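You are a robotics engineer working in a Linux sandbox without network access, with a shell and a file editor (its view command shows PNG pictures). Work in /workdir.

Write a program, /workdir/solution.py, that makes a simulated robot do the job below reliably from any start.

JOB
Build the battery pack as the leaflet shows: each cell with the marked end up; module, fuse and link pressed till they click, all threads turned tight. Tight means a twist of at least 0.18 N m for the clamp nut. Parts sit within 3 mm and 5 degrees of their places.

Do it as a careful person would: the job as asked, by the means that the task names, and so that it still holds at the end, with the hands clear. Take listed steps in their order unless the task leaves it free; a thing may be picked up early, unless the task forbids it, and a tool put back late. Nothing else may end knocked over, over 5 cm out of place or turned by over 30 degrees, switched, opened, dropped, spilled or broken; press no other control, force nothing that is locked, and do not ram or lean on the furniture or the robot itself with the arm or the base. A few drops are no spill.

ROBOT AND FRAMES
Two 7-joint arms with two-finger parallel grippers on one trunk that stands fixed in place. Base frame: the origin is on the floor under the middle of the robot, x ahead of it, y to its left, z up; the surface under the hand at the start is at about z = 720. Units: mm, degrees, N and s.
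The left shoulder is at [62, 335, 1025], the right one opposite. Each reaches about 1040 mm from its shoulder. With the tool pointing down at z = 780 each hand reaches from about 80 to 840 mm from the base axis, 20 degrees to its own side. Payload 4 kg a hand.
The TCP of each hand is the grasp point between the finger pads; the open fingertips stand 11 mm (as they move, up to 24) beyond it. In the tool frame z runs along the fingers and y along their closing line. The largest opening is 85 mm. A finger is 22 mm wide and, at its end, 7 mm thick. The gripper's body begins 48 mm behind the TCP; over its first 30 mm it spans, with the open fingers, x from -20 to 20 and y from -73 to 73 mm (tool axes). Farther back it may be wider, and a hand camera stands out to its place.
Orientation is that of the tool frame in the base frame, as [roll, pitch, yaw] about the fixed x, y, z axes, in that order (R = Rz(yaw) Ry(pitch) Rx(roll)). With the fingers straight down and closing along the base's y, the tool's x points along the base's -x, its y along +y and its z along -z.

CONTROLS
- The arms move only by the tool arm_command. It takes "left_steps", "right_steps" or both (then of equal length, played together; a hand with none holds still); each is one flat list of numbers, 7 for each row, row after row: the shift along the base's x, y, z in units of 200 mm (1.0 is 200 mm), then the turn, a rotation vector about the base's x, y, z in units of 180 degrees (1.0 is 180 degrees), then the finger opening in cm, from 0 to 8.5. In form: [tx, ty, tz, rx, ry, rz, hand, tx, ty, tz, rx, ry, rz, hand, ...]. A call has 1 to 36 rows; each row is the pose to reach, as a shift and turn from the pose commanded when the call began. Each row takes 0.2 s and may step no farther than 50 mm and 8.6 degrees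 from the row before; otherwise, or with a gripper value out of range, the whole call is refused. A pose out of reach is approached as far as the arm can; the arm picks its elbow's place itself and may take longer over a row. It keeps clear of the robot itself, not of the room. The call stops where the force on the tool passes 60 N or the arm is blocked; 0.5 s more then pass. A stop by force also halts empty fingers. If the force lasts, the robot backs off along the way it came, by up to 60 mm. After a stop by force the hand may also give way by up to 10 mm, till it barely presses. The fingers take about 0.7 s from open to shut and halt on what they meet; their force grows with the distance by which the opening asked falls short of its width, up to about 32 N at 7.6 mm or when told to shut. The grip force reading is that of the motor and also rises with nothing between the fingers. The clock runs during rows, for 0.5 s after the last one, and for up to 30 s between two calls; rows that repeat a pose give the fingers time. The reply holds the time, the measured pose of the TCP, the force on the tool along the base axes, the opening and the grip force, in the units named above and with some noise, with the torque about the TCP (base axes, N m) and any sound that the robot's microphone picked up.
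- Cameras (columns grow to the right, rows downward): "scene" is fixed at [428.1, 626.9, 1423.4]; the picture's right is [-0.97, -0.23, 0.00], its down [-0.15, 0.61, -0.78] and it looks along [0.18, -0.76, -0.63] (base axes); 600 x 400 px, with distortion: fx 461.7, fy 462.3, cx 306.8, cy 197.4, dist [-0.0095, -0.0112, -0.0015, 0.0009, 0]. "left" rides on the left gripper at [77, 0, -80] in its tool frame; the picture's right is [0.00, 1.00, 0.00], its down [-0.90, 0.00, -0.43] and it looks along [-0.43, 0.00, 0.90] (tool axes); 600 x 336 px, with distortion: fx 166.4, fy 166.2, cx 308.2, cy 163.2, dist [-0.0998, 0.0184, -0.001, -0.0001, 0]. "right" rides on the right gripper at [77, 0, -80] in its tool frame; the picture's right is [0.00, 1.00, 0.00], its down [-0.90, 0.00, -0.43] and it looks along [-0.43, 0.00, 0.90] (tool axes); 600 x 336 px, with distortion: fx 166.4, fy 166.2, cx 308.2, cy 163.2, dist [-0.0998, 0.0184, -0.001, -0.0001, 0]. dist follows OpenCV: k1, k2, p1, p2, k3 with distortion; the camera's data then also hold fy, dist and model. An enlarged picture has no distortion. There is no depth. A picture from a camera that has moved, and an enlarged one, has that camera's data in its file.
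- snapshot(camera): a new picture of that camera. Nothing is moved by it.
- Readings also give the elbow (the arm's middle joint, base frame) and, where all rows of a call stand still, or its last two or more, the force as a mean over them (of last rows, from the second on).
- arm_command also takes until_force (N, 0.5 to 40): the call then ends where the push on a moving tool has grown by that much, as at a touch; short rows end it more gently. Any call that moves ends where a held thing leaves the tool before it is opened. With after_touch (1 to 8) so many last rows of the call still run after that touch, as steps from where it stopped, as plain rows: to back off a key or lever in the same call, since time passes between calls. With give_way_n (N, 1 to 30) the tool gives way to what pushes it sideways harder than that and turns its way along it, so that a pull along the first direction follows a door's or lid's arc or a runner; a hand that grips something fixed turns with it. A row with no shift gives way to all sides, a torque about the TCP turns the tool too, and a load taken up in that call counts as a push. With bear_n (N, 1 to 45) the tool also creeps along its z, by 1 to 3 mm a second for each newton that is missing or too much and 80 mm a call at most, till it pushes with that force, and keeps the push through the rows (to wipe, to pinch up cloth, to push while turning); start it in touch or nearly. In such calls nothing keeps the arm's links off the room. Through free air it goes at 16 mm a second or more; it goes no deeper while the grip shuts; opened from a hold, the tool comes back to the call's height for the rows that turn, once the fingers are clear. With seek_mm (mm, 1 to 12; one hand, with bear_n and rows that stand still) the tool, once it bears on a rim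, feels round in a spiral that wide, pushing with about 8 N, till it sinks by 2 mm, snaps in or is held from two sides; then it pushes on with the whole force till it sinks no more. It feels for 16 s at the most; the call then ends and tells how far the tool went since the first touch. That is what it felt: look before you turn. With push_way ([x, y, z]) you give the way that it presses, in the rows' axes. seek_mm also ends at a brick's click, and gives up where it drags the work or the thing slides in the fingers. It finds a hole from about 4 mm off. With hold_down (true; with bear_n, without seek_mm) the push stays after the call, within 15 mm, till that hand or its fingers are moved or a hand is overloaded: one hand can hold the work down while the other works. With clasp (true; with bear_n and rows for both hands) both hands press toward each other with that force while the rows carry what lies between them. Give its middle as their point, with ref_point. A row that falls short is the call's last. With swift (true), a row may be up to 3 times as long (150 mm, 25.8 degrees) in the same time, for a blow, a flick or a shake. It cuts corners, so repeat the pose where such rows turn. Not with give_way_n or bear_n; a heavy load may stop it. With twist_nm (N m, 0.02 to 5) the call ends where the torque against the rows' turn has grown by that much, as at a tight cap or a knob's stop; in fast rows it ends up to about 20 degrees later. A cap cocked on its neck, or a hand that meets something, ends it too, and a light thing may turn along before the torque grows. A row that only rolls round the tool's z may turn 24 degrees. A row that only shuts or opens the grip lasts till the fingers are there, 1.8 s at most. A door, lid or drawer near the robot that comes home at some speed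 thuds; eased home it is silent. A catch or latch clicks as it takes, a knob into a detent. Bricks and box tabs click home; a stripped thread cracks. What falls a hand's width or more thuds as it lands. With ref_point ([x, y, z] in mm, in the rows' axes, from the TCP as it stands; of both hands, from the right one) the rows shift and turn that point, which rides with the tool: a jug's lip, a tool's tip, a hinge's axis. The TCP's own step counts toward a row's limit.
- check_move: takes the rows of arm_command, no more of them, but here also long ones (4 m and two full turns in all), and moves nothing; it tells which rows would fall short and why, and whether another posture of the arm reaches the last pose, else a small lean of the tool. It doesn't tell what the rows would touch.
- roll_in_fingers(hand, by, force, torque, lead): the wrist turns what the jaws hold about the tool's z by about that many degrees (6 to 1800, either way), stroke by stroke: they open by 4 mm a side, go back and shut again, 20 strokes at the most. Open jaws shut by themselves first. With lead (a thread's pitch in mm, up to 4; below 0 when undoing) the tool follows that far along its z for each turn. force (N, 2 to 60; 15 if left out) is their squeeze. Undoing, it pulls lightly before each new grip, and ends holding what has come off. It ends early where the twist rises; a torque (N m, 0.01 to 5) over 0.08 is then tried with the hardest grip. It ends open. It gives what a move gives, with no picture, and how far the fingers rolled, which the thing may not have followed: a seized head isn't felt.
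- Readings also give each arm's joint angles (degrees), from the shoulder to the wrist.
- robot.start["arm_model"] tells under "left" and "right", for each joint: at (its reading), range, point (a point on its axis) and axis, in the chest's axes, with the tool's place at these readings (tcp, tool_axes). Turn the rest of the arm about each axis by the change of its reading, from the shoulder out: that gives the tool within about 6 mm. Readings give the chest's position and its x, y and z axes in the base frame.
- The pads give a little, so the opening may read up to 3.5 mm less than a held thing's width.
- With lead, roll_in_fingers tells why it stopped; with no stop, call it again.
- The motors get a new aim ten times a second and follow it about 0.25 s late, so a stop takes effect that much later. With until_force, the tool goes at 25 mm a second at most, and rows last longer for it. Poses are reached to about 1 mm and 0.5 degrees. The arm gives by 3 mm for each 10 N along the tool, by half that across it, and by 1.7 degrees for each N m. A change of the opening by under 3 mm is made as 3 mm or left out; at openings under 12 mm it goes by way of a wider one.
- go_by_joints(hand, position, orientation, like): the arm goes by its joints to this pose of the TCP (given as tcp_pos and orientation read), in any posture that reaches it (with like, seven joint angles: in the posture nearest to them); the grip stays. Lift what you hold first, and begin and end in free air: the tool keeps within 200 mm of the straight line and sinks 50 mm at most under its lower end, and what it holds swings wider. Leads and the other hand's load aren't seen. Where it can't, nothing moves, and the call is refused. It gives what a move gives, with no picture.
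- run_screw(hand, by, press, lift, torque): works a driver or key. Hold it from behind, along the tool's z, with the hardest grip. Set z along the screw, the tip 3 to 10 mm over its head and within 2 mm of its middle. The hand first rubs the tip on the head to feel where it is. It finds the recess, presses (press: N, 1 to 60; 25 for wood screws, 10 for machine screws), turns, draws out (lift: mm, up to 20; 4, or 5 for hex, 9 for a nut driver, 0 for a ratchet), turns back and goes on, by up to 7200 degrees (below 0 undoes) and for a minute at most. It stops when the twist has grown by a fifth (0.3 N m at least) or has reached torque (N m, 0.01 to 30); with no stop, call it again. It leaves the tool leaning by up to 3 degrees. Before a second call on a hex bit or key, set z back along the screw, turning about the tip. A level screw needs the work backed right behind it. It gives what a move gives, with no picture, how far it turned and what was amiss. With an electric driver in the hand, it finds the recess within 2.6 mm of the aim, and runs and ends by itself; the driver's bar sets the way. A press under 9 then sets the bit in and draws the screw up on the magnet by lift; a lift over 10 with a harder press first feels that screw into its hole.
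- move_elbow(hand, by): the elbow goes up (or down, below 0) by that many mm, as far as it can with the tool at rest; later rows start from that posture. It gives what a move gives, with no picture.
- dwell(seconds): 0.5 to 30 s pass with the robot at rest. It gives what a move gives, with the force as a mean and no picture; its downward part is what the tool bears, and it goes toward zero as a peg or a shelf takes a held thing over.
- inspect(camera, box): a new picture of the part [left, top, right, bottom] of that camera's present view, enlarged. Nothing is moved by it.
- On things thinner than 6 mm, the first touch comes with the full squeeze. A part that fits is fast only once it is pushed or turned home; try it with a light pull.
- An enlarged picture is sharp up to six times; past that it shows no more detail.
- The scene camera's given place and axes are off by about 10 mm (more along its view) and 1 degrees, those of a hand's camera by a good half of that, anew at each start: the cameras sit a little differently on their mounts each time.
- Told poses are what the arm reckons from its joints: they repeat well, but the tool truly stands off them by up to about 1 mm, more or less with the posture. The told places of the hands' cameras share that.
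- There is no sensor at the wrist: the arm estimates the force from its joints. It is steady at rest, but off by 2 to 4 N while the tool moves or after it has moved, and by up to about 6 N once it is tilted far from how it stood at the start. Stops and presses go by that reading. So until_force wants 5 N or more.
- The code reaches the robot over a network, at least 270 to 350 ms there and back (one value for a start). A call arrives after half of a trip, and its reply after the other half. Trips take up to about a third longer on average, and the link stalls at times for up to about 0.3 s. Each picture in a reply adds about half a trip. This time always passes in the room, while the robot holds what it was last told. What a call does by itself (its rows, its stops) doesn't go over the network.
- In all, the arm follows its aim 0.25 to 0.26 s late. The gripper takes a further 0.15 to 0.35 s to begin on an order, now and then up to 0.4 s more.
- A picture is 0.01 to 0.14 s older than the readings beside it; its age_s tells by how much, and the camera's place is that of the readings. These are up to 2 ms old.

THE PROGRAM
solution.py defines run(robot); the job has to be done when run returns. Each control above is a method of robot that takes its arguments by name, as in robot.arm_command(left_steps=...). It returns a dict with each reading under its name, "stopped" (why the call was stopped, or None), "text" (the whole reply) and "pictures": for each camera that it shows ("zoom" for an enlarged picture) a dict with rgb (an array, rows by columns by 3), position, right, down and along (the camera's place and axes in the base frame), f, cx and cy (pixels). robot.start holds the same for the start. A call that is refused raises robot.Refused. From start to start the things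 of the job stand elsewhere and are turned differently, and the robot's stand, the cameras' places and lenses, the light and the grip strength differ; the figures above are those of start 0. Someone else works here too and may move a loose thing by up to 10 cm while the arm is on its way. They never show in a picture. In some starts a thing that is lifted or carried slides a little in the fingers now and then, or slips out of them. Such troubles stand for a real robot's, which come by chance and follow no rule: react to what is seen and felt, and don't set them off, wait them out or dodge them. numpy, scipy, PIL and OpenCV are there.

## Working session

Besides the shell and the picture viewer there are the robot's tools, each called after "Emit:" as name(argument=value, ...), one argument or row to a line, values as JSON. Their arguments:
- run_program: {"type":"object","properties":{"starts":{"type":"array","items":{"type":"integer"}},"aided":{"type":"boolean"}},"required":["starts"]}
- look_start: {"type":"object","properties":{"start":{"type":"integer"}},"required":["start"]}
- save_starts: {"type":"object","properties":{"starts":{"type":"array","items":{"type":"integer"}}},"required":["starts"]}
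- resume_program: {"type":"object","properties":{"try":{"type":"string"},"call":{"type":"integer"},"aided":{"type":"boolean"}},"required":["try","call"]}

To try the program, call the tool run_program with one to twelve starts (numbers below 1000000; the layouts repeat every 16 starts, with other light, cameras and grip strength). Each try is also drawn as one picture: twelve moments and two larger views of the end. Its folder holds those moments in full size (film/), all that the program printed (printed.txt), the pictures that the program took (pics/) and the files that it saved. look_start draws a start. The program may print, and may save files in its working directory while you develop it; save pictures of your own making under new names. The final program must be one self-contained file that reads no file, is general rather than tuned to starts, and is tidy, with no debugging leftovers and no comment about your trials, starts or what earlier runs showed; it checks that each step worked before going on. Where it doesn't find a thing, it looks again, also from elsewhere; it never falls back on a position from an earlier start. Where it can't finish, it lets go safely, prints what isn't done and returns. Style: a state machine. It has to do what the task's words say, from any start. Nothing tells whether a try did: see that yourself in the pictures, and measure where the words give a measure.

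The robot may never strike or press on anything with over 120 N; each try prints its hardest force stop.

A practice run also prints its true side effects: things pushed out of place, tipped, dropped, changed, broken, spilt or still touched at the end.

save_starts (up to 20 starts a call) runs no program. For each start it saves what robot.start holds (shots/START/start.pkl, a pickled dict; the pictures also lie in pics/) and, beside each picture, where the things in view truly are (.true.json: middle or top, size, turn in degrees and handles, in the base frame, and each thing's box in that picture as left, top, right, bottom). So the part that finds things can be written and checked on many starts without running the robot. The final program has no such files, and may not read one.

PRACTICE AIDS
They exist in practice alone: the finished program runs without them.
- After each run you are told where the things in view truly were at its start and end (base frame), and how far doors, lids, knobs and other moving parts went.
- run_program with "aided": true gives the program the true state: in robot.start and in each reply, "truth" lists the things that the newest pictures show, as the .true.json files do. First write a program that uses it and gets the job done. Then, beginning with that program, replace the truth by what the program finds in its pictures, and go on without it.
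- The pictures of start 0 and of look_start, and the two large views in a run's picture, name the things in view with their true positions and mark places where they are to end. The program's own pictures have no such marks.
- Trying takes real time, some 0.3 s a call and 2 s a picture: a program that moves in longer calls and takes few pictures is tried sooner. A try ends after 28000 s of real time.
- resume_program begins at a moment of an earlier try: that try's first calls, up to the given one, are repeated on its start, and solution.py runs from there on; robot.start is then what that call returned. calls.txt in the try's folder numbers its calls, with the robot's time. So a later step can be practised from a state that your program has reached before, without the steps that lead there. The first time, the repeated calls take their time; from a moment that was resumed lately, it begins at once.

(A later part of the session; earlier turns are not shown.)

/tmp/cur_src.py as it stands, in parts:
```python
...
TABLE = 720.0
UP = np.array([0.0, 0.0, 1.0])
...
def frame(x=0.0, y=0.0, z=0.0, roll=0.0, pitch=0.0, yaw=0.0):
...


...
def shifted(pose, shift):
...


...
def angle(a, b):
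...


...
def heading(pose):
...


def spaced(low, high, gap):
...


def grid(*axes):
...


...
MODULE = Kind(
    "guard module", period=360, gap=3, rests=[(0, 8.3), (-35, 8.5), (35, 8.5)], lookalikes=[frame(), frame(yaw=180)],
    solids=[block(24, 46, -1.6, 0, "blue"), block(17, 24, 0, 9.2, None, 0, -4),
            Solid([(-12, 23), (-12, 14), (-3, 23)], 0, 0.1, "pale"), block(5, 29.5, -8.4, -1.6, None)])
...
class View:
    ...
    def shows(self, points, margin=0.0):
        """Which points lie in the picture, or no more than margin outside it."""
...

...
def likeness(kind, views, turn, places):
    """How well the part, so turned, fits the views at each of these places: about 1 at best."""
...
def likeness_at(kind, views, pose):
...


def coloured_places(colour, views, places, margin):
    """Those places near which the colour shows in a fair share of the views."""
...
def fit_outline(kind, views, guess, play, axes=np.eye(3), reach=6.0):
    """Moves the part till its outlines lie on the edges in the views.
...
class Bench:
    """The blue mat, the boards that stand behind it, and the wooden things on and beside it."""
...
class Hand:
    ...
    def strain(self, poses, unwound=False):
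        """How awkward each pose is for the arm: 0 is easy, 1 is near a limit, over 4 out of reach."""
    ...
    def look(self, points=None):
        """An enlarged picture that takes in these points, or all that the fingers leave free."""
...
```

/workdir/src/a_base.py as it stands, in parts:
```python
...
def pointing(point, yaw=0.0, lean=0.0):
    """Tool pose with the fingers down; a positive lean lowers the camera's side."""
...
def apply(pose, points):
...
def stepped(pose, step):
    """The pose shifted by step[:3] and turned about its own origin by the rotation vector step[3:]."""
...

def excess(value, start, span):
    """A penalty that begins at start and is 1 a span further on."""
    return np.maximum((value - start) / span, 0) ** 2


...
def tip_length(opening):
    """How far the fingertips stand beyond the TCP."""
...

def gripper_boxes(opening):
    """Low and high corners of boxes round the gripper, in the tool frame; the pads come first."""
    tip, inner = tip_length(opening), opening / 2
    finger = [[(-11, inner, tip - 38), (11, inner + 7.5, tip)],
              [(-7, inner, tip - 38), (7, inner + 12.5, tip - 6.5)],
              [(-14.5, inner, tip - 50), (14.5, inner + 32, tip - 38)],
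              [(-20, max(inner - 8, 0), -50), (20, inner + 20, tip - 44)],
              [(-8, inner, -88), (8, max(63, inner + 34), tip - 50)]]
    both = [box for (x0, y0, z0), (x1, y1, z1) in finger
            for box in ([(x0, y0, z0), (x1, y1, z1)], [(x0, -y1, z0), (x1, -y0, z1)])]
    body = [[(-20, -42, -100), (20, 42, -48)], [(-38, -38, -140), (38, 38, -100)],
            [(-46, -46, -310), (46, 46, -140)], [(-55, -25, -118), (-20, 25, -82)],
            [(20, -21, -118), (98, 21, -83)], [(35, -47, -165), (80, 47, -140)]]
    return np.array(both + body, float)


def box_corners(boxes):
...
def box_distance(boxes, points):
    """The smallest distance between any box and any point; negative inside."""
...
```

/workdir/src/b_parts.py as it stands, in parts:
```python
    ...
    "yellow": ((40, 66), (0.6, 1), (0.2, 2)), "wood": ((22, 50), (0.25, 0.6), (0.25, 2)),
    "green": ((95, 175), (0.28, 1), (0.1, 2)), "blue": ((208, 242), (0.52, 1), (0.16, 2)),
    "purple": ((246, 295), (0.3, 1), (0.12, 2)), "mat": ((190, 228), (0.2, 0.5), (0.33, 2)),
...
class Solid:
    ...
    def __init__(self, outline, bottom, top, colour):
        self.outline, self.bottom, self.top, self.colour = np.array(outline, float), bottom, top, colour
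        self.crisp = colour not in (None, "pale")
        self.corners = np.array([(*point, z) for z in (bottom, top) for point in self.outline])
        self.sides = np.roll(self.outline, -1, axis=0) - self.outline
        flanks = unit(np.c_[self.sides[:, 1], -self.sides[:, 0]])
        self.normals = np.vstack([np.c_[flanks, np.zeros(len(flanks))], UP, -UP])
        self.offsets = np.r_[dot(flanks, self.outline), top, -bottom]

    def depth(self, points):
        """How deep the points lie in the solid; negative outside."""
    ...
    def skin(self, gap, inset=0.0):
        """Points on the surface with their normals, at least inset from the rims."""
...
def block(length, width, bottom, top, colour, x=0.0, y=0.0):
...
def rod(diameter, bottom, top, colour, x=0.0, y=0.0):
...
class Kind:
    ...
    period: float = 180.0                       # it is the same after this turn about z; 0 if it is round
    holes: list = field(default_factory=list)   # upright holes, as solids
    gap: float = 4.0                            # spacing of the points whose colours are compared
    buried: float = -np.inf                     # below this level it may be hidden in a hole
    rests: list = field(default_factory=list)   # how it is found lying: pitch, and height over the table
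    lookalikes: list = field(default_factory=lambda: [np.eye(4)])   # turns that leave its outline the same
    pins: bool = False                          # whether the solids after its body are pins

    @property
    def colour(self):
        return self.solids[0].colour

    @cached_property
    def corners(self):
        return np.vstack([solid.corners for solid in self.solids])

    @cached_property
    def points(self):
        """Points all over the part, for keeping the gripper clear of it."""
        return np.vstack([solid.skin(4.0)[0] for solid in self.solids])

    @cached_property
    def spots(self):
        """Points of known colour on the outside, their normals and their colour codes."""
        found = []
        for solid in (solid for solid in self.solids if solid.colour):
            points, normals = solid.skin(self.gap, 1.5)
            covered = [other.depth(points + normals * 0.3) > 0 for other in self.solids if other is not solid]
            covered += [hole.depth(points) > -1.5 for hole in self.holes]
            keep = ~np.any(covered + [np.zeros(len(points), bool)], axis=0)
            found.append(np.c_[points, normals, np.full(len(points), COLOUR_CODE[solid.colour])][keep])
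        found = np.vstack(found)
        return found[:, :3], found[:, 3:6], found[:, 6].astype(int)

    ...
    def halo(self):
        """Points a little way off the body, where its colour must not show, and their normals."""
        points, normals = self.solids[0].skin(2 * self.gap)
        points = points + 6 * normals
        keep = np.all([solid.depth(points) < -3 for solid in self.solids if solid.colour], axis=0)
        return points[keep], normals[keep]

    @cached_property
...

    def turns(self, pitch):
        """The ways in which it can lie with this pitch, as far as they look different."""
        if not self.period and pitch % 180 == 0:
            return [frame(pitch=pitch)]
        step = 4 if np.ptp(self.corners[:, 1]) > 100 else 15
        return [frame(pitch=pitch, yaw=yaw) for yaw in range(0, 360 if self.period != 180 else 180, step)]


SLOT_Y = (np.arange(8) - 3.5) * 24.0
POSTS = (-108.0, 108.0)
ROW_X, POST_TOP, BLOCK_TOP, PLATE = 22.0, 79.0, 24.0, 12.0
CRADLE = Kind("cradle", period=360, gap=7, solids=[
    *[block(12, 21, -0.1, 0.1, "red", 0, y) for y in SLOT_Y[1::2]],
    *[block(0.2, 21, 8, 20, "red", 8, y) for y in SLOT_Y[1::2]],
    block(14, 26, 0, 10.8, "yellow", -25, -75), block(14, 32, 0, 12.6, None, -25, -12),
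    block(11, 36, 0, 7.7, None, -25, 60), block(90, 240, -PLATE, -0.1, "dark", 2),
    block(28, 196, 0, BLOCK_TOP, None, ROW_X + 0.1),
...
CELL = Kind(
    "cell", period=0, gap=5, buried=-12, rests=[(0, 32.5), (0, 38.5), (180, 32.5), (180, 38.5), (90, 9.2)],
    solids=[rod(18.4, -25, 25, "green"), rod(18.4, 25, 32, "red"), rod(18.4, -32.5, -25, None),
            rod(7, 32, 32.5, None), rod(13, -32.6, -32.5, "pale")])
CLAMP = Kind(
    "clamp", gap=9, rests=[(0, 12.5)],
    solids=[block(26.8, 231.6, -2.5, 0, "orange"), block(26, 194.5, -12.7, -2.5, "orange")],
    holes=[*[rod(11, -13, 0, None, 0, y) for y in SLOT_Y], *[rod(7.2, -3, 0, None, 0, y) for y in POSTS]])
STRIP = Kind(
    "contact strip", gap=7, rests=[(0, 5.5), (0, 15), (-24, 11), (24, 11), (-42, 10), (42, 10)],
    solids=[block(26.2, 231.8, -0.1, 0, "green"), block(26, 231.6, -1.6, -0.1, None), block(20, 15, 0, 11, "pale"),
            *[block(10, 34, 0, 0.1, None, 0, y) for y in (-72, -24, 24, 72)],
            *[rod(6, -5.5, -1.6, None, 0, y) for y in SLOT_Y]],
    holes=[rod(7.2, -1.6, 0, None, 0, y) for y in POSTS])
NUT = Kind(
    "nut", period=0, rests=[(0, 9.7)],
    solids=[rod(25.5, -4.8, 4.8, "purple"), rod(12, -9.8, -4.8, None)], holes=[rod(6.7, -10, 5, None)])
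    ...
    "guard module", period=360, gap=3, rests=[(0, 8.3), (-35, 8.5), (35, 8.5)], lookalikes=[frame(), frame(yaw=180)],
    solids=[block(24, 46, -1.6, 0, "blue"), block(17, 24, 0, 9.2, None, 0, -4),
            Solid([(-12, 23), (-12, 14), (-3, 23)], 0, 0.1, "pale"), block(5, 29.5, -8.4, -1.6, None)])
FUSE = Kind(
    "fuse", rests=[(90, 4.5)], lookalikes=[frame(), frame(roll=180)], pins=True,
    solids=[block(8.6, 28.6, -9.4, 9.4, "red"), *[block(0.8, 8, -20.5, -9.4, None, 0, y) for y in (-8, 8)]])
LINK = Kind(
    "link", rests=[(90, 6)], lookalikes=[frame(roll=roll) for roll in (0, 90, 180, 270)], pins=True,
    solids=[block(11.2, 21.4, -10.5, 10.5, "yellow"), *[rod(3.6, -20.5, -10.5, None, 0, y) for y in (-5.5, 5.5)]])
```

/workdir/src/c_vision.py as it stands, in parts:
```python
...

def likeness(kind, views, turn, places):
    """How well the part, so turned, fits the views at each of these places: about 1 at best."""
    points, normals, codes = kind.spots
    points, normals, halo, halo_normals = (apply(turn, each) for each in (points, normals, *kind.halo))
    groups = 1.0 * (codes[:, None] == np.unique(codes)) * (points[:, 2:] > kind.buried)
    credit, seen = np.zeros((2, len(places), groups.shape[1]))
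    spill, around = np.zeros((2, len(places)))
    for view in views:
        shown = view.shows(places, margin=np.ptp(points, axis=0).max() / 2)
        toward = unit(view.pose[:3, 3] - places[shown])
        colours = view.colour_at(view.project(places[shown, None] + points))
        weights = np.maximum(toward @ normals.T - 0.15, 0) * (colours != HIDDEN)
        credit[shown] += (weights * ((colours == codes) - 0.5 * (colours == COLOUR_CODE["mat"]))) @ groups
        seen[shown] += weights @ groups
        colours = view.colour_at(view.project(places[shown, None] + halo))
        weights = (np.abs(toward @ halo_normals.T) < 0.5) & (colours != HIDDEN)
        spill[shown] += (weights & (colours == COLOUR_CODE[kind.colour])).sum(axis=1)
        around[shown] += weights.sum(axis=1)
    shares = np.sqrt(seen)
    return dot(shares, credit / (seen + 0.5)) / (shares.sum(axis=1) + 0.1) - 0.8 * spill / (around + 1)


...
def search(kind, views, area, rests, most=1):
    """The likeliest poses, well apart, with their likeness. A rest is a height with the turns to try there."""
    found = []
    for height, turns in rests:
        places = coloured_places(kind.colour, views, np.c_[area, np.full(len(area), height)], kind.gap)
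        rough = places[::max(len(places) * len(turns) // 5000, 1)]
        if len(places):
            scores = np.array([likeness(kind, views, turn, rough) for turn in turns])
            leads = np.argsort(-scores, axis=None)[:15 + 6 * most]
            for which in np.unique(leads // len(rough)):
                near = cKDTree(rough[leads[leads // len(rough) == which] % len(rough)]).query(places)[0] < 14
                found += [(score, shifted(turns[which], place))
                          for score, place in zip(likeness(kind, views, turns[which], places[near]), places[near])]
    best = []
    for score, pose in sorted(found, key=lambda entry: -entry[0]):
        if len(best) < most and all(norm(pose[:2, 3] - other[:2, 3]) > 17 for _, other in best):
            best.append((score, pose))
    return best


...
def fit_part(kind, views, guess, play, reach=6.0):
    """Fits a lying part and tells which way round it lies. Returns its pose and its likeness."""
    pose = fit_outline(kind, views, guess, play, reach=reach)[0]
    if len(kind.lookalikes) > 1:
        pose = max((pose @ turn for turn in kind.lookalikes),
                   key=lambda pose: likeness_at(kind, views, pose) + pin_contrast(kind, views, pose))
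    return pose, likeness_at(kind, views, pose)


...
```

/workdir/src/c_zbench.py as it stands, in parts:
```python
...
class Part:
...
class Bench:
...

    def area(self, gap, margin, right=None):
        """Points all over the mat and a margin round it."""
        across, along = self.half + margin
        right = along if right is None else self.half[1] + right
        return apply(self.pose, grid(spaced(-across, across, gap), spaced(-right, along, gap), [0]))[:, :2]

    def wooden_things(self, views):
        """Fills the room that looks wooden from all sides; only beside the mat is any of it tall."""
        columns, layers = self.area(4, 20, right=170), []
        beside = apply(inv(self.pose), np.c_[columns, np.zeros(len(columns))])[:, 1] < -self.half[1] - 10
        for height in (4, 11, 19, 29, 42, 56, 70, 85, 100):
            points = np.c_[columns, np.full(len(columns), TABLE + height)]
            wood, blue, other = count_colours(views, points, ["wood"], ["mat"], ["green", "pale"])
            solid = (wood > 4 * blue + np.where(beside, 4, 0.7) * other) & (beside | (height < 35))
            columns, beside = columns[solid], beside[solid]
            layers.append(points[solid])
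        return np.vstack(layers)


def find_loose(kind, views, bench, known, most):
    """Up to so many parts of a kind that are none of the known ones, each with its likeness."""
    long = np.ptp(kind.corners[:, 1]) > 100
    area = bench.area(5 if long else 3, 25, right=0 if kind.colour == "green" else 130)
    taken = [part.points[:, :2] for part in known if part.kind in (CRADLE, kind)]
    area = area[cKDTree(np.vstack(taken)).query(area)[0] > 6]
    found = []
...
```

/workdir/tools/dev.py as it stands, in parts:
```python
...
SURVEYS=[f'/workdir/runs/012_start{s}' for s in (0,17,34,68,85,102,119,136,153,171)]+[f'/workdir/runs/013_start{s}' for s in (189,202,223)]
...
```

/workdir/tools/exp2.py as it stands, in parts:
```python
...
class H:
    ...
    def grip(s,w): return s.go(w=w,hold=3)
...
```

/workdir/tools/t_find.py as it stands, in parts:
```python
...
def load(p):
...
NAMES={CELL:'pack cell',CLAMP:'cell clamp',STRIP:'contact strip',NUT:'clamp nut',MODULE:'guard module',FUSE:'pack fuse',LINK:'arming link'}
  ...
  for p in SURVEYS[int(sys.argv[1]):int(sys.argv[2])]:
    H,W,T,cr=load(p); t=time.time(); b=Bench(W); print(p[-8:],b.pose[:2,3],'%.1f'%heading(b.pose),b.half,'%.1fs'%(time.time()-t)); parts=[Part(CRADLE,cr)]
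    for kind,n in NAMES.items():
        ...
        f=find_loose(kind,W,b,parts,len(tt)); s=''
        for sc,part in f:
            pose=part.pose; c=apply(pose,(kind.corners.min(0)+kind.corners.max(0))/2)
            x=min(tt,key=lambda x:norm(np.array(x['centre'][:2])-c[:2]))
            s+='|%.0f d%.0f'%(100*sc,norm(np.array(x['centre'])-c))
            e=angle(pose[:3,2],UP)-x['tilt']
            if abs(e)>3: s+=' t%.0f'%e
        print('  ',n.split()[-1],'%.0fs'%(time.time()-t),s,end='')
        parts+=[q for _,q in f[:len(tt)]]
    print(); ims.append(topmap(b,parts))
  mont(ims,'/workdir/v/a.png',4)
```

```bash
cd /workdir; python3 - <<'E'
p='src/b_parts.py'; s=open(p).read()
s=s.replace('"blue": ((208, 242), (0.52, 1), (0.16, 2))','"blue": ((216, 243), (0.4, 1), (0.16, 2))')
s=s.replace('''    solids=[rod(18.4, -25, 25, "green"), rod(18.4, 25, 32, "red"), rod(18.4, -32.5, -25, None),
            rod(7, 32, 32.5, None), rod(13, -32.6, -32.5, "pale")])''','''    solids=[rod(18.4, -23, 23, "green"), rod(18.4, 23, 30, "red"), rod(18.4, -30, -23, "dark"),
            rod(18.3, -32.3, 31.5, None), rod(16, 31.5, 31.7, "red"), rod(6, 31.7, 32.5, None),
            rod(13.5, -32.5, -32.3, "pale")])''')
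s=s.replace('block(17, 24, 0, 9.2, None, 0, -4),','block(17, 24, 0, 9.1, None, 0, -4), block(17, 24, 9.1, 9.2, "pale", 0, -4),')
s=s.replace('self.crisp = colour not in (None, "pale")','self.crisp = colour not in (None, "pale", "dark")')
s=s.replace('points, normals = solid.skin(self.gap, 1.5)','points, normals = solid.skin(min(self.gap, np.ptp(solid.corners, axis=0).max() / 5), 1.5)')
s=s.replace('''    def turns(self, pitch):''','''    @cached_property
    def size(self):
        return np.ptp(self.solids[0].corners, axis=0)

    def turns(self, pitch):''').replace('step = 4 if np.ptp(self.corners[:, 1]) > 100 else 15','step = 4 if self.size[1] > 100 else 15')
open(p,'w').write(s)
p='src/c_vision.py'; s=open(p).read()
s=s.replace('np.c_[area, np.full(len(area), height)], kind.gap)','np.c_[area, np.full(len(area), height)], 0.42 * kind.size[0])')
open(p,'w').write(s)
p='src/c_zbench.py'; s=open(p).read()
i=s.index('def find_loose')
s=s[:i]+'''def resting_play(kind):
    """How far a lying part may be from where the search has it; only some parts are found leaning."""
    leans = any(pitch % 90 for pitch, _ in kind.rests)
    return [6, 6, 3, 8, 8, 8] if leans else [6, 6, 0.1, 0.05, 0.05, 8 if kind.period else 0.05]


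def find_loose(kind, views, bench, known, most):
    """Up to so many parts of a kind that are none of the known ones, the likeliest first."""
    area = bench.area(5 if kind.size[1] > 100 else 3, 15, right=0 if kind.colour == "green" else 130)
    taken = [part.points[:, :2] for part in known if part.kind in (CRADLE, kind)]
    area = area[cKDTree(np.vstack(taken)).query(area)[0] > 6]
    rests = [(TABLE + height, kind.turns(pitch)) for pitch, height in kind.rests]
    fits = [fit_part(kind, views, pose, resting_play(kind), reach=12 if kind.size[1] > 100 else 5)
            for _, pose in search(kind, views, area, rests, most + 1)]
    found = []
    for pose, score in sorted(fits, key=lambda fit: -fit[1]):
        if all(norm(pose[:2, 3] - other.pose[:2, 3]) > 17 for _, other in found):
            found.append((score, Part(kind, pose)))
    return found
'''
open(p,'w').write(s)
E
sed -i 's/\[(0, 32.5), (0, 38.5), (180, 32.5), (180, 38.5), (90, 9.2)\]/[(0, 32.5), (0, 38.5), (180, 32.5), (180, 38.5)]/' src/b_parts.py
cat >> tools/t_find.py <<'E'
E
python3 - <<'E'
s=open('/workdir/tools/t_find.py').read()
s=s.replace("            if abs(e)>3: s+=' t%.0f'%e\n","""            if abs(e)>3: s+=' t%.0f'%e
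            if kind.period:
                a=heading(pose)-90 if not kind.pins else np.degrees(np.arctan2(-pose[1,2],-pose[0,2]))-90
                per=180 if kind in(CLAMP,STRIP) else 360; a=(a-x['yaw']+per/2)%per-per/2
                if abs(a)>2.5: s+=' y%.0f'%a
""")
s=s.replace("print('  ',n.split()[-1],'%.0fs'%(time.time()-t),s,end='')","print('',n.split()[-1],s,end='')").replace("print(p[-8:],b.pose[:2,3],'%.1f'%heading(b.pose),b.half,'%.1fs'%(time.time()-t));","t0=t; print(p[-3:],end='');").replace("print(); ims","print(' %.0fs'%(time.time()-t0)); ims").replace("s+='|%.0f d%.0f'%(100*sc,norm(np.array(x['centre'])-c))","d=norm(np.array(x['centre'])-c); s+='|%.0f'%(100*sc)+(' d%.0f'%d if d>3 else '')")
open('/workdir/tools/t_find.py','w').write(s)
E
(python3 tools/t_find.py 0 7 > /tmp/o1 2>&1 &  python3 tools/t_find.py 7 13 > /tmp/o2 2>&1; wait); cat /tmp/o1 /tmp/o2
```

```text
rt0 cell |86|83|81|80|79|79|77|74|32 d556 t180 clamp |88 strip |0 d236 y16|-5 d194 t-24 y-8 nut |82|81 module |53 d27 t48 y140|49 d22 t36 y-102 fuse |89 link |70 d10 y-163 24s
t17 cell |79|76|75|72|66|63|60|60|27 d203 t180 clamp |79 strip |70 nut |76|75 module |67|18 d21 t45 y121 fuse |80 link |76 23s
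t34 cell |84|82|82|81|78|78|69|50 d4 clamp |88 strip |71|-20 d303 t74 y-40 nut |87|83 module |58 t4|18 d24 t89 y-171 fuse |82 link |83 24s
t68 cell |86|84|84|82|82|80|78|55 clamp |86 strip |73|46 d357 t39 y-21 nut |82|82 module |68 t3 fuse |87 link |89 y3 22s
t85 cell |82|82|81|81|78|76|75|70|-8 d553 t180 clamp |85 strip |77|1 d197 t42 y-76 nut |89|84 module |68 fuse |84 link |87 23s
102 cell |77 d3|73|70 d3|68|68 d4|67|66 d4|66|9 d24 t180 clamp |78 strip |70|-15 d389 t41 y-16 nut |79|76 module |70|3 d16 t7 y-179 fuse |78 link |67 y-7 27s
119 cell |82|79|78|71|70|67|67|66 clamp |84 strip |69|23 d342 t9 y-33 nut |74|74 module |63|31 d575 t53 fuse |71 link |75 21s
136 cell |68|68|65|64|63|60|60|58 d3 clamp |76 strip |64|58 d563 t67 y67 nut |86|79 module |62 t6|50 d29 t36 y125 fuse |89 link |70 y-4 24s
153 cell |80|79|78|78|77|75|67|64 d3|46 d40 t180 clamp |83|63 d37 strip |63|18 d177 t32 y-19 nut |81|75 module |55|47 d28 t44 y161 fuse |69 link |69 22s
171 cell |81|78|77|76|76|75|74|72|19 d502 t180 clamp |85 strip |73 nut |82|81 module |75|49 d20 t39 y-98 fuse |80 link |76 y10 24s
189 cell |77|74|72|70 d4|69|64|48|46 d3|30 d54 clamp |78 strip |67 t4|-15 d206 t34 y15 nut |85|76 module |71 fuse |84 link |77 y-5 26s
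202 cell |74|74|73|73|71|67 d3|63|58 clamp |36 strip |68|9 d285 t19 y-34 nut |81|77 module |55 t3 y-5 fuse |71 y9 link |67 d6 y-68 23s
223 cell |77|77|75|74|74|73|67|63 clamp |83 strip |56|35 d374 t15 y18 nut |87|77 module |62 t3|45 d21 t53 y97 fuse |76 link |71 y6 21s
```

```bash
cd /workdir; cat > /tmp/a.py <<'E'
import sys; sys.path.insert(0,'/workdir/tools')
from t_find import *
H,W,T,cr=load(SURVEYS[0]); b=Bench(W)
for kind,pose in((STRIP,frame(591.3,-78.8,729.6,0,43)),(MODULE,frame(774.1,-474.5,728,yaw=-95.4))):
    print('%.2f'%likeness_at(kind,W,pose),' '.join('%.1f'%likeness_at(kind,[v],pose) if v.shows(pose[None,:3,3])[0] else '-' for v in W))
    P=pose[:3,3]+grid([-6,-3,0,3,6],[-6,-3,0,3,6],[0]); print(len(coloured_places(kind.colour,W,P,.42*kind.size[0])))
    a=b.area(5,15,0); print(len(coloured_places(kind.colour,W,np.c_[a,np.full(len(a),730)],.42*kind.size[0])))
    print(likeness(kind,W,shifted(pose,-pose[:3,3]),P).reshape(5,5).round(2)*10)
E
python3 /tmp/a.py
```

```text
0.63 - 0.3 0.8 0.6 0.7 0.7 0.7 0.6 - 0.4 0.5 0.8 0.6 0.8 0.6 0.6 0.6 0.6
20
1404
[[2.3 2.9 3.2 3.  2.2]
 [4.1 5.1 5.5 5.  4.4]
 [5.3 5.9 6.3 5.7 5. ]
 [4.  4.4 4.8 4.1 3.8]
 [2.1 2.4 2.4 2.1 1.6]]
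0.56 - - 0.6 - - - 0.7 - - 0.5 0.6 0.5 0.4 - - - 0.7 0.8
25
47
[[1.4 2.6 3.6 3.2 1.9]
 [2.6 3.7 4.9 4.5 3. ]
 [2.8 4.2 5.6 4.8 3.4]
 [2.9 3.7 4.6 3.8 2.5]
 [1.6 2.6 3.  2.5 1.6]]
```

```bash
cd /workdir; python3 - <<'E'
p='src/c_vision.py'; s=open(p).read()
s=s.replace('''def likeness(kind, views, turn, places):
    """How well the part, so turned, fits the views at each of these places: about 1 at best."""
    points, normals, codes = kind.spots
    points, normals, halo, halo_normals = (apply(turn, each) for each in (points, normals, *kind.halo))
    groups = 1.0 * (codes[:, None] == np.unique(codes)) * (points[:, 2:] > kind.buried)
''','''def likeness(kind, views, turn, places, most=400):
    """How well the part, so turned, fits the views at each of these places: about 1 at best."""
    points, normals, codes = kind.spots
    points, normals, halo, halo_normals = (apply(turn, each) for each in (points, normals, *kind.halo))
    chosen = sample(np.flatnonzero((points[:, 2] > kind.buried) & (normals[:, 2] > -0.9)), most)
    points, normals, codes = points[chosen], normals[chosen], codes[chosen]
    halo, halo_normals = sample(halo, most // 2), sample(halo_normals, most // 2)
    groups = 1.0 * (codes[:, None] == np.unique(codes))
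''')
s=s.replace("rough = places[::max(len(places) * len(turns) // 5000, 1)]","rough = sample(places, 20000 // len(turns))")
s=s.replace("scores = np.array([likeness(kind, views, turn, rough) for turn in turns])","scores = np.array([likeness(kind, views, turn, rough, 50) for turn in turns])")
open(p,'w').write(s)
p='src/a_base.py'; s=open(p).read()
s=s.replace('''def excess(value''','''def sample(items, most):
    return items[np.random.default_rng(0).permutation(len(items))[:most]]


def excess(value''')
open(p,'w').write(s)
p='src/c_zbench.py'; s=open(p).read()
s=s.replace("rests, most + 1)]","rests, most + 4)]")
s=s.replace('''    found = []
    for pose, score in sorted(fits, key=lambda fit: -fit[1]):''','''    usual = np.cos(np.radians(kind.rests[0][0]))
    fits = [(pose, score - 0.2 * abs(pose[2, 2] ** 2 - usual ** 2)) for pose, score in fits]
    found = []
    for pose, score in sorted(fits, key=lambda fit: -fit[1]):''')
open(p,'w').write(s)
s=open('tools/t_find.py').read()
s=s.replace("for sc,part in f:","for sc,part in f[:len(tt)+1]:")
open('tools/t_find.py','w').write(s)
E
(python3 tools/t_find.py 0 7 > /tmp/o1 2>&1 &  python3 tools/t_find.py 7 13 > /tmp/o2 2>&1; wait); cat /tmp/o1 /tmp/o2 | sed 's/cell |[0-9]*[^|]*|[0-9]*[^|]*|[0-9]*[^|]*|[0-9]*[^|]*|[0-9]*[^|]*|[0-9]*[^|]*/cell ../'
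```

```text
rt0 cell ..|77|74|41 d556 t180 clamp |88|69 d36 strip |39 d5 t-19|-9 d236 y16 nut |83|81 module |57|42 d27 t48 y140 fuse |89 link |70 y30 17s
t17 cell ..|60|60|27 d203 t180 clamp |79|59 d37 strip |70|24 d245 t68 y63 nut |79|75 module |67|17 d25 t43 y112 fuse |80 link |76 16s
t34 cell ..|69|51 d4|25 d18 t180 clamp |88|66 d36 strip |71|-5 d330 t22 y-3 nut |87|83 module |58 t4|31 d31 t31 y84 fuse |82 link |83 16s
t68 cell ..|78|55|34 d40 t180 clamp |86|64 d38 strip |73|39 d275 t39 y-71 nut |82|82 module |67 t3 fuse |87 link |89 15s
t85 cell ..|75|70|38 d543 t180 clamp |85|65 d37 strip |77|-5 d250 t22 y35 nut |89|84 module |68|32 d640 t9 y-9 fuse |84 link |87 16s
102 cell ..|66 d4|66|30 d41 t180 clamp |78|61 d36 strip |70|47 d126 nut |81|76 module |70|2 d16 t7 y-179 fuse |78 link |67 y-8 16s
119 cell ..|67|66|23 d23 clamp |85|62 d35 strip |68|20 d342 t9 y-33 nut |74|74 module |63|19 d575 t53 fuse |71 link |75 14s
136 cell ..|59|58 d3|32 d501 t180 clamp |76|56 d37 strip |64|41 d563 t67 y67 nut |86|80 module |61 t6|43 d29 t36 y125 fuse |89 link |74 d9 y86 16s
153 cell ..|67|64 d3|46 d40 t180 clamp |83|63 d37 strip |63|27 d126 t39 y-4 nut |81|75 module |55|37 d28 t44 y161 fuse |70 y-3 link |70 y-5 16s
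171 cell ..|74|72|37 d485 t180 clamp |85|66 d36 strip |70|38 d378 t-16 y85 nut |85|81 module |75|41 d20 t39 y-98 fuse |80 link |75 y9 16s
189 cell ..|48|46 d3|30 d54 clamp |78|58 d37 strip |67 t4|-6 d292 t46 nut |85|76 module |63 fuse |84 link |77 y-5 15s
202 cell ..|63|58|23 d508 t180 clamp |36|25 d54 strip |68|32 d251 t38 y-26 nut |81|77 module |55 t3 y-5|28 d28 t31 y-126 fuse |71 y9 link |65 y7 16s
223 cell ..|67|63|-4 d21 t180 clamp |83|67 d36 strip |69 d297 t56 y52|55 nut |87|78 module |62 t3|34 d739 t21 y127 fuse |76 link |71 y6 16s
```

```bash
cd /workdir; python3 - <<'E'
p='src/b_parts.py'; s=open(p).read()
s=s.replace('''        """Points a little way off the body, where its colour must not show, and their normals."""
        points, normals = self.solids[0].skin(2 * self.gap)
        points = points + 6 * normals
        keep = np.all([solid.depth(points) < -3 for solid in self.solids if solid.colour], axis=0)
        return points[keep], normals[keep]
''','''        """Points a little way off the body, where its colour must not show when seen across their normals."""
        points, normals = self.solids[0].skin(2 * self.gap)
        points = points + 6 * normals
        keep = np.all([solid.depth(points) < -3 for solid in self.solids if solid.colour], axis=0)
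        if self.size[2] < 2:
            return points[keep & (normals[:, 2] == 0)], normals[keep & (normals[:, 2] == 0)] * 0.55
        return points[keep], normals[keep]
''')
open(p,'w').write(s)
E
cat > /tmp/a.py <<'E'
import sys; sys.path.insert(0,'/workdir/tools')
from t_find import *
for i in (0,12,11):
  H,W,T,cr=load(SURVEYS[i]); b=Bench(W)
  for kind in (STRIP,MODULE,CLAMP):
    area=b.area(5 if kind.size[1]>100 else 3,15,0 if kind is STRIP else 130)
    for sc,p in search(kind,W,area,[(TABLE+h,kind.turns(q)) for q,h in kind.rests],3):
        q,sh=fit_outline(kind,W,p,resting_play(kind),reach=12 if kind.size[1]>100 else 5)
        print(kind.name[:5],'%.2f'%sc,p[:3,3].round(),'t%.0f ->'%angle(p[:3,2],UP),q[:3,3].round(),'t%.0f  %.2f share %.2f'%(angle(q[:3,2],UP),likeness_at(kind,W,q),sh))
E
python3 /tmp/a.py
```

```text
conta 0.52 [813. 202. 730.] t42 -> [769. 189. 764.] t24  -0.03 share 0.04
conta 0.50 [813.  92. 730.] t42 -> [683. -37. 832.] t49  -0.15 share 0.06
conta 0.45 [813. 222. 730.] t42 -> [765. 197. 768.] t29  -0.03 share 0.03
guard 0.66 [ 774. -474.  728.] t0 -> [ 774. -474.  728.] t1  0.68 share 0.43
guard 0.59 [ 801. -468.  728.] t35 -> [ 793. -463.  733.] t36  0.53 share 0.12
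guard 0.57 [ 798. -486.  728.] t35 -> [ 797. -487.  734.] t44  0.52 share 0.19
clamp 0.87 [635. -98. 732.] t0 -> [635. -99. 733.] t0  0.88 share 0.80
clamp 0.78 [ 635. -118.  732.] t0 -> [635. -99. 733.] t0  0.88 share 0.80
clamp 0.74 [635. -78. 732.] t0 -> [635. -99. 733.] t0  0.88 share 0.80
conta 0.52 [813. 287. 730.] t42 -> [841. 154. 723.] t42  0.14 share 0.00
conta 0.49 [603. -73. 731.] t24 -> [603. -75. 733.] t16  0.56 share 0.44
conta 0.44 [803. 272. 730.] t42 -> [817. -97. 741.] t39  0.48 share 0.00
guard 0.61 [ 679. -365.  728.] t0 -> [ 680. -365.  728.] t3  0.64 share 0.28
guard 0.50 [ 655. -374.  728.] t35 -> [ 661. -371.  726.] t53  0.47 share 0.12
guard 0.42 [ 694. -374.  728.] t35 -> [ 683. -375.  737.] t60  0.31 share 0.12
clamp 0.75 [633.  -3. 732.] t0 -> [634.   0. 733.] t0  0.83 share 0.60
clamp 0.65 [633. -23. 732.] t0 -> [634. -12. 733.] t0  0.72 share 0.53
clamp 0.64 [633.  17. 732.] t0 -> [634.   0. 733.] t0  0.83 share 0.60
conta 0.61 [618. -10. 735.] t0 -> [618.  -9. 735.] t4  0.68 share 0.46
conta 0.54 [812. 280. 730.] t42 -> [858.  91. 703.] t42  0.10 share 0.00
conta 0.46 [802. 260. 730.] t42 -> [801.  12. 724.] t36  0.35 share 0.00
guard 0.57 [ 527. -162.  728.] t0 -> [ 527. -163.  731.] t3  0.54 share 0.24
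guard 0.49 [ 512. -192.  728.] t35 -> [ 520. -188.  736.] t31  0.36 share 0.09
guard 0.48 [ 506. -165.  728.] t35 -> [ 509. -165.  735.] t37  0.49 share 0.12
clamp 0.37 [628.  -5. 732.] t0 -> [630.  -3. 733.] t0  0.36 share 0.22
clamp 0.30 [633.  15. 732.] t0 -> [630.  -3. 733.] t0  0.36 share 0.22
clamp 0.28 [628. -25. 732.] t0 -> [628. -17. 733.] t0  0.29 share 0.18
```

```bash
cd /workdir; python3 - <<'E'
p='src/c_zbench.py'; s=open(p).read()
s=s.replace('''    def area(self, gap, margin, right=None):
        """Points all over the mat and a margin round it."""
        across, along = self.half + margin
        right = along if right is None else self.half[1] + right
        return apply(self.pose, grid(spaced(-across, across, gap), spaced(-right, along, gap), [0]))[:, :2]
''','''    def area(self, gap, front, back, left, right):
        """Points all over the mat and these margins round it."""
        across, along = self.half
        points = grid(spaced(-across - front, across + back, gap), spaced(-along - right, along + left, gap), [0])
        return apply(self.pose, points)[:, :2]
''')
s=s.replace("self.area(4, 20, right=170)","self.area(4, 20, 10, 20, 170)")
i=s.index('def find_loose')
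s=s[:i]+'''def find_loose(kind, views, bench, known, most):
    """Up to so many parts of a kind that are none of the known ones, the likeliest first."""
    long = kind.size[1] > 100
    area = bench.area(5 if long else 3, 15, -25 if long else 5, 15, 0 if kind.colour == "green" else 130)
    taken = [part.points[:, :2] for part in known if part.kind in (CRADLE, kind)]
    area = area[cKDTree(np.vstack(taken)).query(area)[0] > 6]
    rests = [(TABLE + height, kind.turns(pitch)) for pitch, height in kind.rests]
    fits = []
    for _, guess in search(kind, views, area, rests, most + 4):
        pose, score, share = fit_part(kind, views, guess, resting_play(kind), reach=12 if long else 5)
        if score > 0.28 and share > 0.1:
            oddness = abs(pose[2, 2] ** 2 - np.cos(np.radians(kind.rests[0][0])) ** 2)
            fits.append((score + share - 0.2 * oddness, pose))
    found = []
    for score, pose in sorted(fits, key=lambda fit: -fit[0]):
        if all(norm(pose[:2, 3] - other.pose[:2, 3]) > 17 for _, other in found):
            found.append((score, Part(kind, pose)))
    return found
'''
open(p,'w').write(s)
p='src/c_vision.py'; s=open(p).read()
s=s.replace('''    """Fits a lying part and tells which way round it lies. Returns its pose and its likeness."""
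    pose = fit_outline(kind, views, guess, play, reach=reach)[0]''','''    """Fits a lying part and finds which way round it lies. Returns its pose, likeness and share of outline."""
    pose, share = fit_outline(kind, views, guess, play, reach=reach)''').replace("    return pose, likeness_at(kind, views, pose)\n","    return pose, likeness_at(kind, views, pose), share\n")
open(p,'w').write(s)
E
(python3 tools/t_find.py 0 7 > /tmp/o1 2>&1 &  python3 tools/t_find.py 7 13 > /tmp/o2 2>&1; wait); cat /tmp/o1 /tmp/o2 | sed 's/cell |[0-9]*[^|]*|[0-9]*[^|]*|[0-9]*[^|]*|[0-9]*[^|]*|[0-9]*[^|]*|[0-9]*[^|]*/cell ../'
```

```text
rt0 cell ..|113|106 clamp |168|134 d36 strip |131|46 d400 y72 nut |148|141 module |112|68 d30 t32 y-142 fuse |132 link |94 y-15 17s
t17 cell ..|83|75 clamp |126|97 d37 strip |124 nut |127|123 module |105 fuse |129 link |114 17s
t34 cell ..|106|67 d4 clamp |172|134 d36 strip |131|76 d46 nut |152|137 module |114 t4|55 d31 t27 y85 fuse |141 link |131 y-3 16s
t68 cell ..|107|70 clamp |151|119 d38 strip |145|101 d34 nut |151|144 module |103 t4 fuse |147 link |153 16s
t85 cell ..|102|97 clamp |150|120 d37 strip |138|88 d61 nut |140|138 module |127|54 d23 t38 y-105 fuse |134 link |136 16s
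102 cell ..|89 d3|89 clamp |122|96 d36 strip |117|78 d126 nut |135|131 module |109 t3 fuse |117 link |98 y-10 18s
119 cell ..|83|81 clamp |146|112 d35 strip |106 nut |115|113 module |90 fuse |102 link |108 16s
136 cell ..|72 d3|69 clamp |121|90 d37 strip |107|49 d127 t46 y3 nut |137|125 module |89 t6|67 d32 t17 y-168 fuse |139 link |111 d9 y87 16s
153 cell ..|95|79 d3 clamp |132|103 d37 strip |106|45 d126 t39 y-4 nut |121|111 module |90|62 d31 t28 y-179 fuse |96 link |102 16s
171 cell ..|105|97 clamp |159|127 d36 strip |135|87 d33 nut |155|150 module |129|61 d19 t22 y-99 fuse |133 link |109 y7 17s
189 cell ..|64|63 d3 clamp |109|81 d37 strip |114 t4|67 d125 t7 nut |134|127 module |104 t3 fuse |146 link |114 y-4 16s
202 cell ..|92|72 d3 clamp |59 strip |114 nut |119|115 module |79 t3 y-5|53 d20 t37 y78 fuse |98 y4 link |88 y8 16s
223 cell ..|92|83 clamp |143|116 d37 strip |98|64 d32 nut |143|128 module |92 t4|47 d21 t54 y101 fuse |130 link |98 17s
```

```bash
cd /workdir
python3 - <<'E'
p='src/a_base.py'; s=open(p).read()
s=s.replace('''def gripper_boxes(opening):
    """Low and high corners of boxes round the gripper, in the tool frame; the pads come first."""
    tip, inner = tip_length(opening), opening / 2
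    finger = [[(-11, inner, tip - 38), (11, inner + 7.5, tip)],''','''def gripper_boxes(opening, stroke=0.0):
    """Low and high corners of boxes round the gripper as it shuts by the stroke; the pads come first."""
    tip, inner = tip_length(opening - stroke), opening / 2
    finger = [[(-11, inner - stroke / 2, tip - 38), (11, inner + 7.5, tip)],''')
open(p,'w').write(s)
E
cat > src/e_plan.py <<'E'


# ---------------------------------------------------------------- where the parts go and how they can be held

@dataclass(eq=False)
class Seat:
    name: str
    kind: Kind
    pose: np.ndarray        # in the cradle's frame
    entry: float            # the part first meets the pack this far above its seat
    filled: bool = False


def leaflet():
    """The seats in the leaflet's order."""
    cells = [Seat(f"cell {8 - slot} ({'plus' if slot % 2 else 'minus'} up)", CELL,
                  frame(ROW_X, SLOT_Y[slot], 36.5, pitch=0 if slot % 2 else 180), 20) for slot in (7, 5, 3, 1, 6, 4, 2, 0)]
    return cells + [Seat("clamp", CLAMP, frame(ROW_X, 0, 72), 10), Seat("contact strip", STRIP, frame(ROW_X, 0, 73.6), 7),
                    Seat("right nut", NUT, frame(ROW_X, POSTS[0], 83.4), 5.5),
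                    Seat("left nut", NUT, frame(ROW_X, POSTS[1], 83.4), 5.5),
                    Seat("guard module", MODULE, frame(-25, 60, 9.3), 7),
                    Seat("fuse", FUSE, frame(-25, -12, 22), 11), Seat("link", LINK, frame(-25, -75, 21.3), 10)]


@dataclass(eq=False)
class Grip:
    tool: np.ndarray        # in the part's frame
    width: float
    cost: float
    lean: float


def grips(width, lowest, depth, yaws, leans, cost=0.0, side=np.eye(4)):
    """Grips from above whose pads reach down to the lowest point and overlap the part by the depth."""
    pad = grid(spaced(-11, 11, 1), [0], tip_length(width) - spaced(0, 37, 1))
    found = []
    for yaw, lean in itertools.product(yaws, leans):
        points = apply(pointing((0, 0, 0), yaw, lean), pad)
        floor = points[:, 2].min()
        middle = points[points[:, 2] < floor + depth].mean(axis=0)
        tool = pointing(np.subtract(lowest, [middle[0], middle[1], floor]), yaw, lean)
        found.append(Grip(side @ tool, width, cost + (lean / 60) ** 2, lean))
    return found


LEANS = (0, -15, 15, -30, 30, -45, 45)
LYING = frame(pitch=-90)
GRIPS = {
    CELL: [grip for end in (frame(), frame(pitch=180)) for grip in (
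        grips(18.4, (0, 0, 8.5), 24, [0], LEANS, side=end) + grips(18.4, (0, 0, 16.5), 16, [0], LEANS, 0.8, end)
        + grips(18.4, (19, 0, -6.5), 16, [0, 180], [0], 2, end @ LYING))],
    CLAMP: [grip for y in (0, -25, 25, -50, 50, -75, 75) for grip in grips(26.5, (0, y, -10.5), 10.5, [90], LEANS, (y / 55) ** 2)],
    STRIP: grips(15, (0, 0, 1.2), 10, [0], LEANS) + grips(20, (0, 0, 1.2), 10, [90], LEANS, 0.3),
    NUT: grips(25, (0, 0, -6), 11, [0], LEANS),
    MODULE: grips(24, (0, -4, 1), 8, [0, 180], LEANS) + grips(17, (0, -4, 1), 8, [90, 270], LEANS, 0.3),
    FUSE: grips(29, (1.5, 0, -2.6), 7, [0, 180], (0, -20, 20, -35, 35, -45, 45, -55, 55, -62, 62), side=LYING),
    LINK: grips(22, (1.5, 0, -4), 10, [0, 180], (0, -20, 20, -35, 35, -45, 45, -55, 55, -62, 62), side=LYING),
    CRADLE: grips(32, (-25, -12, 2.5), 10, [0], (0, 15, 30, 45)),
}

TOO_COSTLY = 7.0
PICK_STROKE, RELEASE_STROKE = 11.0, 6.0
HOVER = 60.0


@dataclass
class Hold:
    """A hand holding a part that stands at a pose."""
    hand: Hand
    grip: Grip
    pose: np.ndarray
    cost: float

    @property
    def tool(self):
        return self.pose @ self.grip.tool


@dataclass
class Move:
    """A part's way from where it lies to a seat, or else to a free spot on the mat."""
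    part: Part
    pick: Hold
    place: Hold
    cost: float
    seat: Seat = None
    meeting: tuple = None       # the holds of the giving and the taking hand in a handover


def cheapest(options):
    return min((option for option in options if option), key=lambda option: option.cost, default=None)


class Planner:
    """Chooses hands and grips for one kind of part among the given obstacles."""

    def __init__(self, hands, kind, obstacles):
        self.hands, self.kind, self.obstacles = hands, kind, obstacles
        self.tree = cKDTree(obstacles[:, :2])

    def crowding(self, tool, width, stroke):
        """A penalty for the little room that the gripper has here and on its way down."""
        boxes = gripper_boxes(width + stroke, stroke)
        corners = apply(tool, box_corners(boxes))
        if corners[:, 2].min() < TABLE + 1:
            return np.inf
        near = self.obstacles[np.all((self.obstacles > corners.min(axis=0) - 6) & (self.obstacles < corners.max(axis=0) + 6), axis=1)]
        near, room = apply(inv(tool), near), 6.0
        for lift in (0, 12, 28, 55):
            points = near - lift * tool[2, :3]
            room = min(room, box_distance(boxes, points[np.all(np.abs(points - (25, 0, -140)) < (85, 82, 175), axis=1)]))
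            if room < 0.8:
                return np.inf
        return excess(-room, -6, 3.3)

    def hold(self, hand, grip, poses, stroke, lift=HOVER):
        """The easiest of these poses at which the hand can have the part in this grip, or None."""
        tools = poses @ grip.tool
        upward = tools.copy()
        upward[:, 2, 3] += lift
        costs = (np.maximum(hand.strain(tools), hand.strain(upward))
                 + excess(angle(tools[:, :3, 2], -UP), 58, 4) + (tools[:, 2, 1] / 0.45) ** 2)
        best = Hold(hand, grip, None, TOO_COSTLY)
        for which in np.argsort(costs):
            if costs[which] < best.cost - 0.05:
                cost = costs[which] + self.crowding(tools[which], grip.width, stroke)
                best = min(best, Hold(hand, grip, poses[which], cost), key=lambda hold: hold.cost)
        return best if best.pose is not None else None

    def holds(self, pose, stroke, like=None, lift=HOVER):
        """The ways to hold the part at a pose, the easiest first; like limits them to some hands and grips."""
        pairs = [(hold.hand, hold.grip) for hold in like] if like is not None else itertools.product(self.hands, GRIPS[self.kind])
        found = [self.hold(hand, grip, pose @ self.kind.spins, stroke, lift) for hand, grip in pairs]
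        return sorted(filter(None, found), key=lambda hold: hold.cost + hold.grip.cost)

    def places(self, pose):
        """The ways to hold the part in its seat; a nut has to be turned by an upright tool."""
        if self.kind is NUT:
            return [hold for hold in self.holds(pose, 9, lift=14) if hold.grip.lean == 0]
        return self.holds(pose, RELEASE_STROKE)

    @staticmethod
    def direct(part, picks, places):
        return cheapest(Move(part, pick, place, pick.cost + place.cost + pick.grip.cost) for pick in picks for place in places
                        if pick.hand is place.hand and pick.grip is place.grip)

    def handed_over(self, part, picks, places):
        """One hand picks a cell up and the other takes it by the free end."""
        pairs = [Move(part, pick, place, 3 + pick.cost + pick.grip.cost + place.cost + place.grip.cost)
                 for pick in picks for place in places
                 if pick.hand is not place.hand and pick.grip.tool[2, 3] * place.grip.tool[2, 3] < 0]
        for move in sorted(pairs, key=lambda move: move.cost)[:12]:
            move.meeting = meet(move.pick, move.place)
            if move.meeting:
                return move
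        return None

    def free_poses(self, bench, pitch, height, most=10):
        """Poses on the mat with room all round, within easy reach."""
        spots = bench.area(15, -25, -70, -25, -25)
        poses = [frame(*spot, TABLE + height, pitch=pitch, yaw=yaw) for spot in spots for yaw in (0, -25, 25)[:1 + 2 * self.kind.long]]
        spine = grid([0], spaced(-112, 112, 8) if self.kind.long else [0], [0])
        room = np.array([self.tree.query(apply(pose, spine)[:, :2])[0].min() for pose in poses])
        inside = np.array([np.all(np.abs(apply(inv(bench.pose) @ pose, spine)[:, :2]) < bench.half - 10) for pose in poses])
        merit = np.minimum(room, 55) - 0.05 * np.array([norm(pose[:2, 3] - (560, 0)) for pose in poses])
        chosen = []
        for which in np.argsort(-merit):
            if inside[which] and room[which] > 24 and all(norm(poses[which][:2, 3] - other[:2, 3]) > 50 for other in chosen):
                chosen.append(poses[which])
        yaws = [0] if self.kind.long or not self.kind.period else range(0, 360, 30)
        return [stepped(pose, [0, 0, 0, 0, 0, yaw]) for pose in chosen[:most] for yaw in yaws]

    def staged(self, part, picks, stages, places=None):
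        """Puts the part down at that stage from which it gets to its seat most easily."""
        moves = []
        for stage in stages:
            onward = self.direct(part, self.holds(stage, PICK_STROKE, places[:6]), places) if places else None
            move = (onward or not places) and self.direct(part, picks, self.holds(stage, PICK_STROKE, picks[:6]))
            if move:
                move.cost += 2 + (onward.cost if onward else 0)
                moves.append(move)
        return cheapest(moves)


def meet(pick, place):
    """Where in the air two hands can both hold a cell, or None."""
    giver_above = np.sign(pick.grip.tool[2, 3]) * pick.hand.side
    found = []
    for x, tilt, yaw in itertools.product((440, 500), (-30, -15, 0, 15, 30), (-20, 0, 20)):
        poses = frame(x, 0, 930, roll=tilt - 90 * giver_above, yaw=yaw) @ CELL.spins
        pair = []
        for hold in (pick, place):
            tools = poses @ hold.grip.tool
            lowest = (tools @ np.c_[box_corners(gripper_boxes(30)), np.ones(128)].T)[:, 2].min(axis=1)
            costs = hold.hand.strain(tools) + excess(-lowest, -860, 10) + excess(tools[:, 2, 2], -0.3, 0.4)
            pair.append(Hold(hold.hand, hold.grip, poses[np.argmin(costs)], costs.min()))
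        found.append(pair)
    for giver, taker in sorted(found, key=lambda pair: pair[0].cost + pair[1].cost):
        boxes = gripper_boxes(20 + PICK_STROKE, PICK_STROKE)
        skin = np.vstack([grid(*[spaced(low, high, 8) for low, high in box.T]) for box in boxes])
        if giver.cost + taker.cost < 3 and box_distance(boxes, apply(inv(giver.tool) @ taker.tool, skin)) > 6:
            return giver, taker
    return None
E
python3 - <<'E'
p='/workdir/src/b_parts.py'; s=open(p).read()
s=s.replace('''    def turns(self, pitch):''','''    @property
    def long(self):
        return bool(self.size[1] > 100)

    def turns(self, pitch):''').replace('step = 4 if self.size[1] > 100 else 15','step = 4 if self.long else 15')
open(p,'w').write(s)
p='/workdir/src/c_zbench.py'; s=open(p).read()
s=s.replace("    long = kind.size[1] > 100\n","").replace(" if long else"," if kind.long else")
open(p,'w').write(s)
E
cat > tools/t_world.py <<'E'
import sys; sys.path.insert(0,'/workdir/tools')
from t_find import *
out={}
for p in SURVEYS:
    H,W,T,cr=load(p); b=Bench(W); parts=[Part(CRADLE,cr)]
    for kind,n in NAMES.items():
        tt=[x for x in T if x['name']==n]; parts+=[q for _,q in find_loose(kind,W,b,parts,len(tt))[:len(tt)]]
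    out[int(p.split('start')[1])%16]=(p,b.__dict__,[(q.kind.name,q.pose) for q in parts])
pickle.dump(out,open('/workdir/tools/world.pkl','wb'))
E
python3 tools/t_world.py; ls -la tools/world.pkl
```

```text
-rw-r--r-- 1 agent agent 6982173 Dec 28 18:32 tools/world.pkl
```

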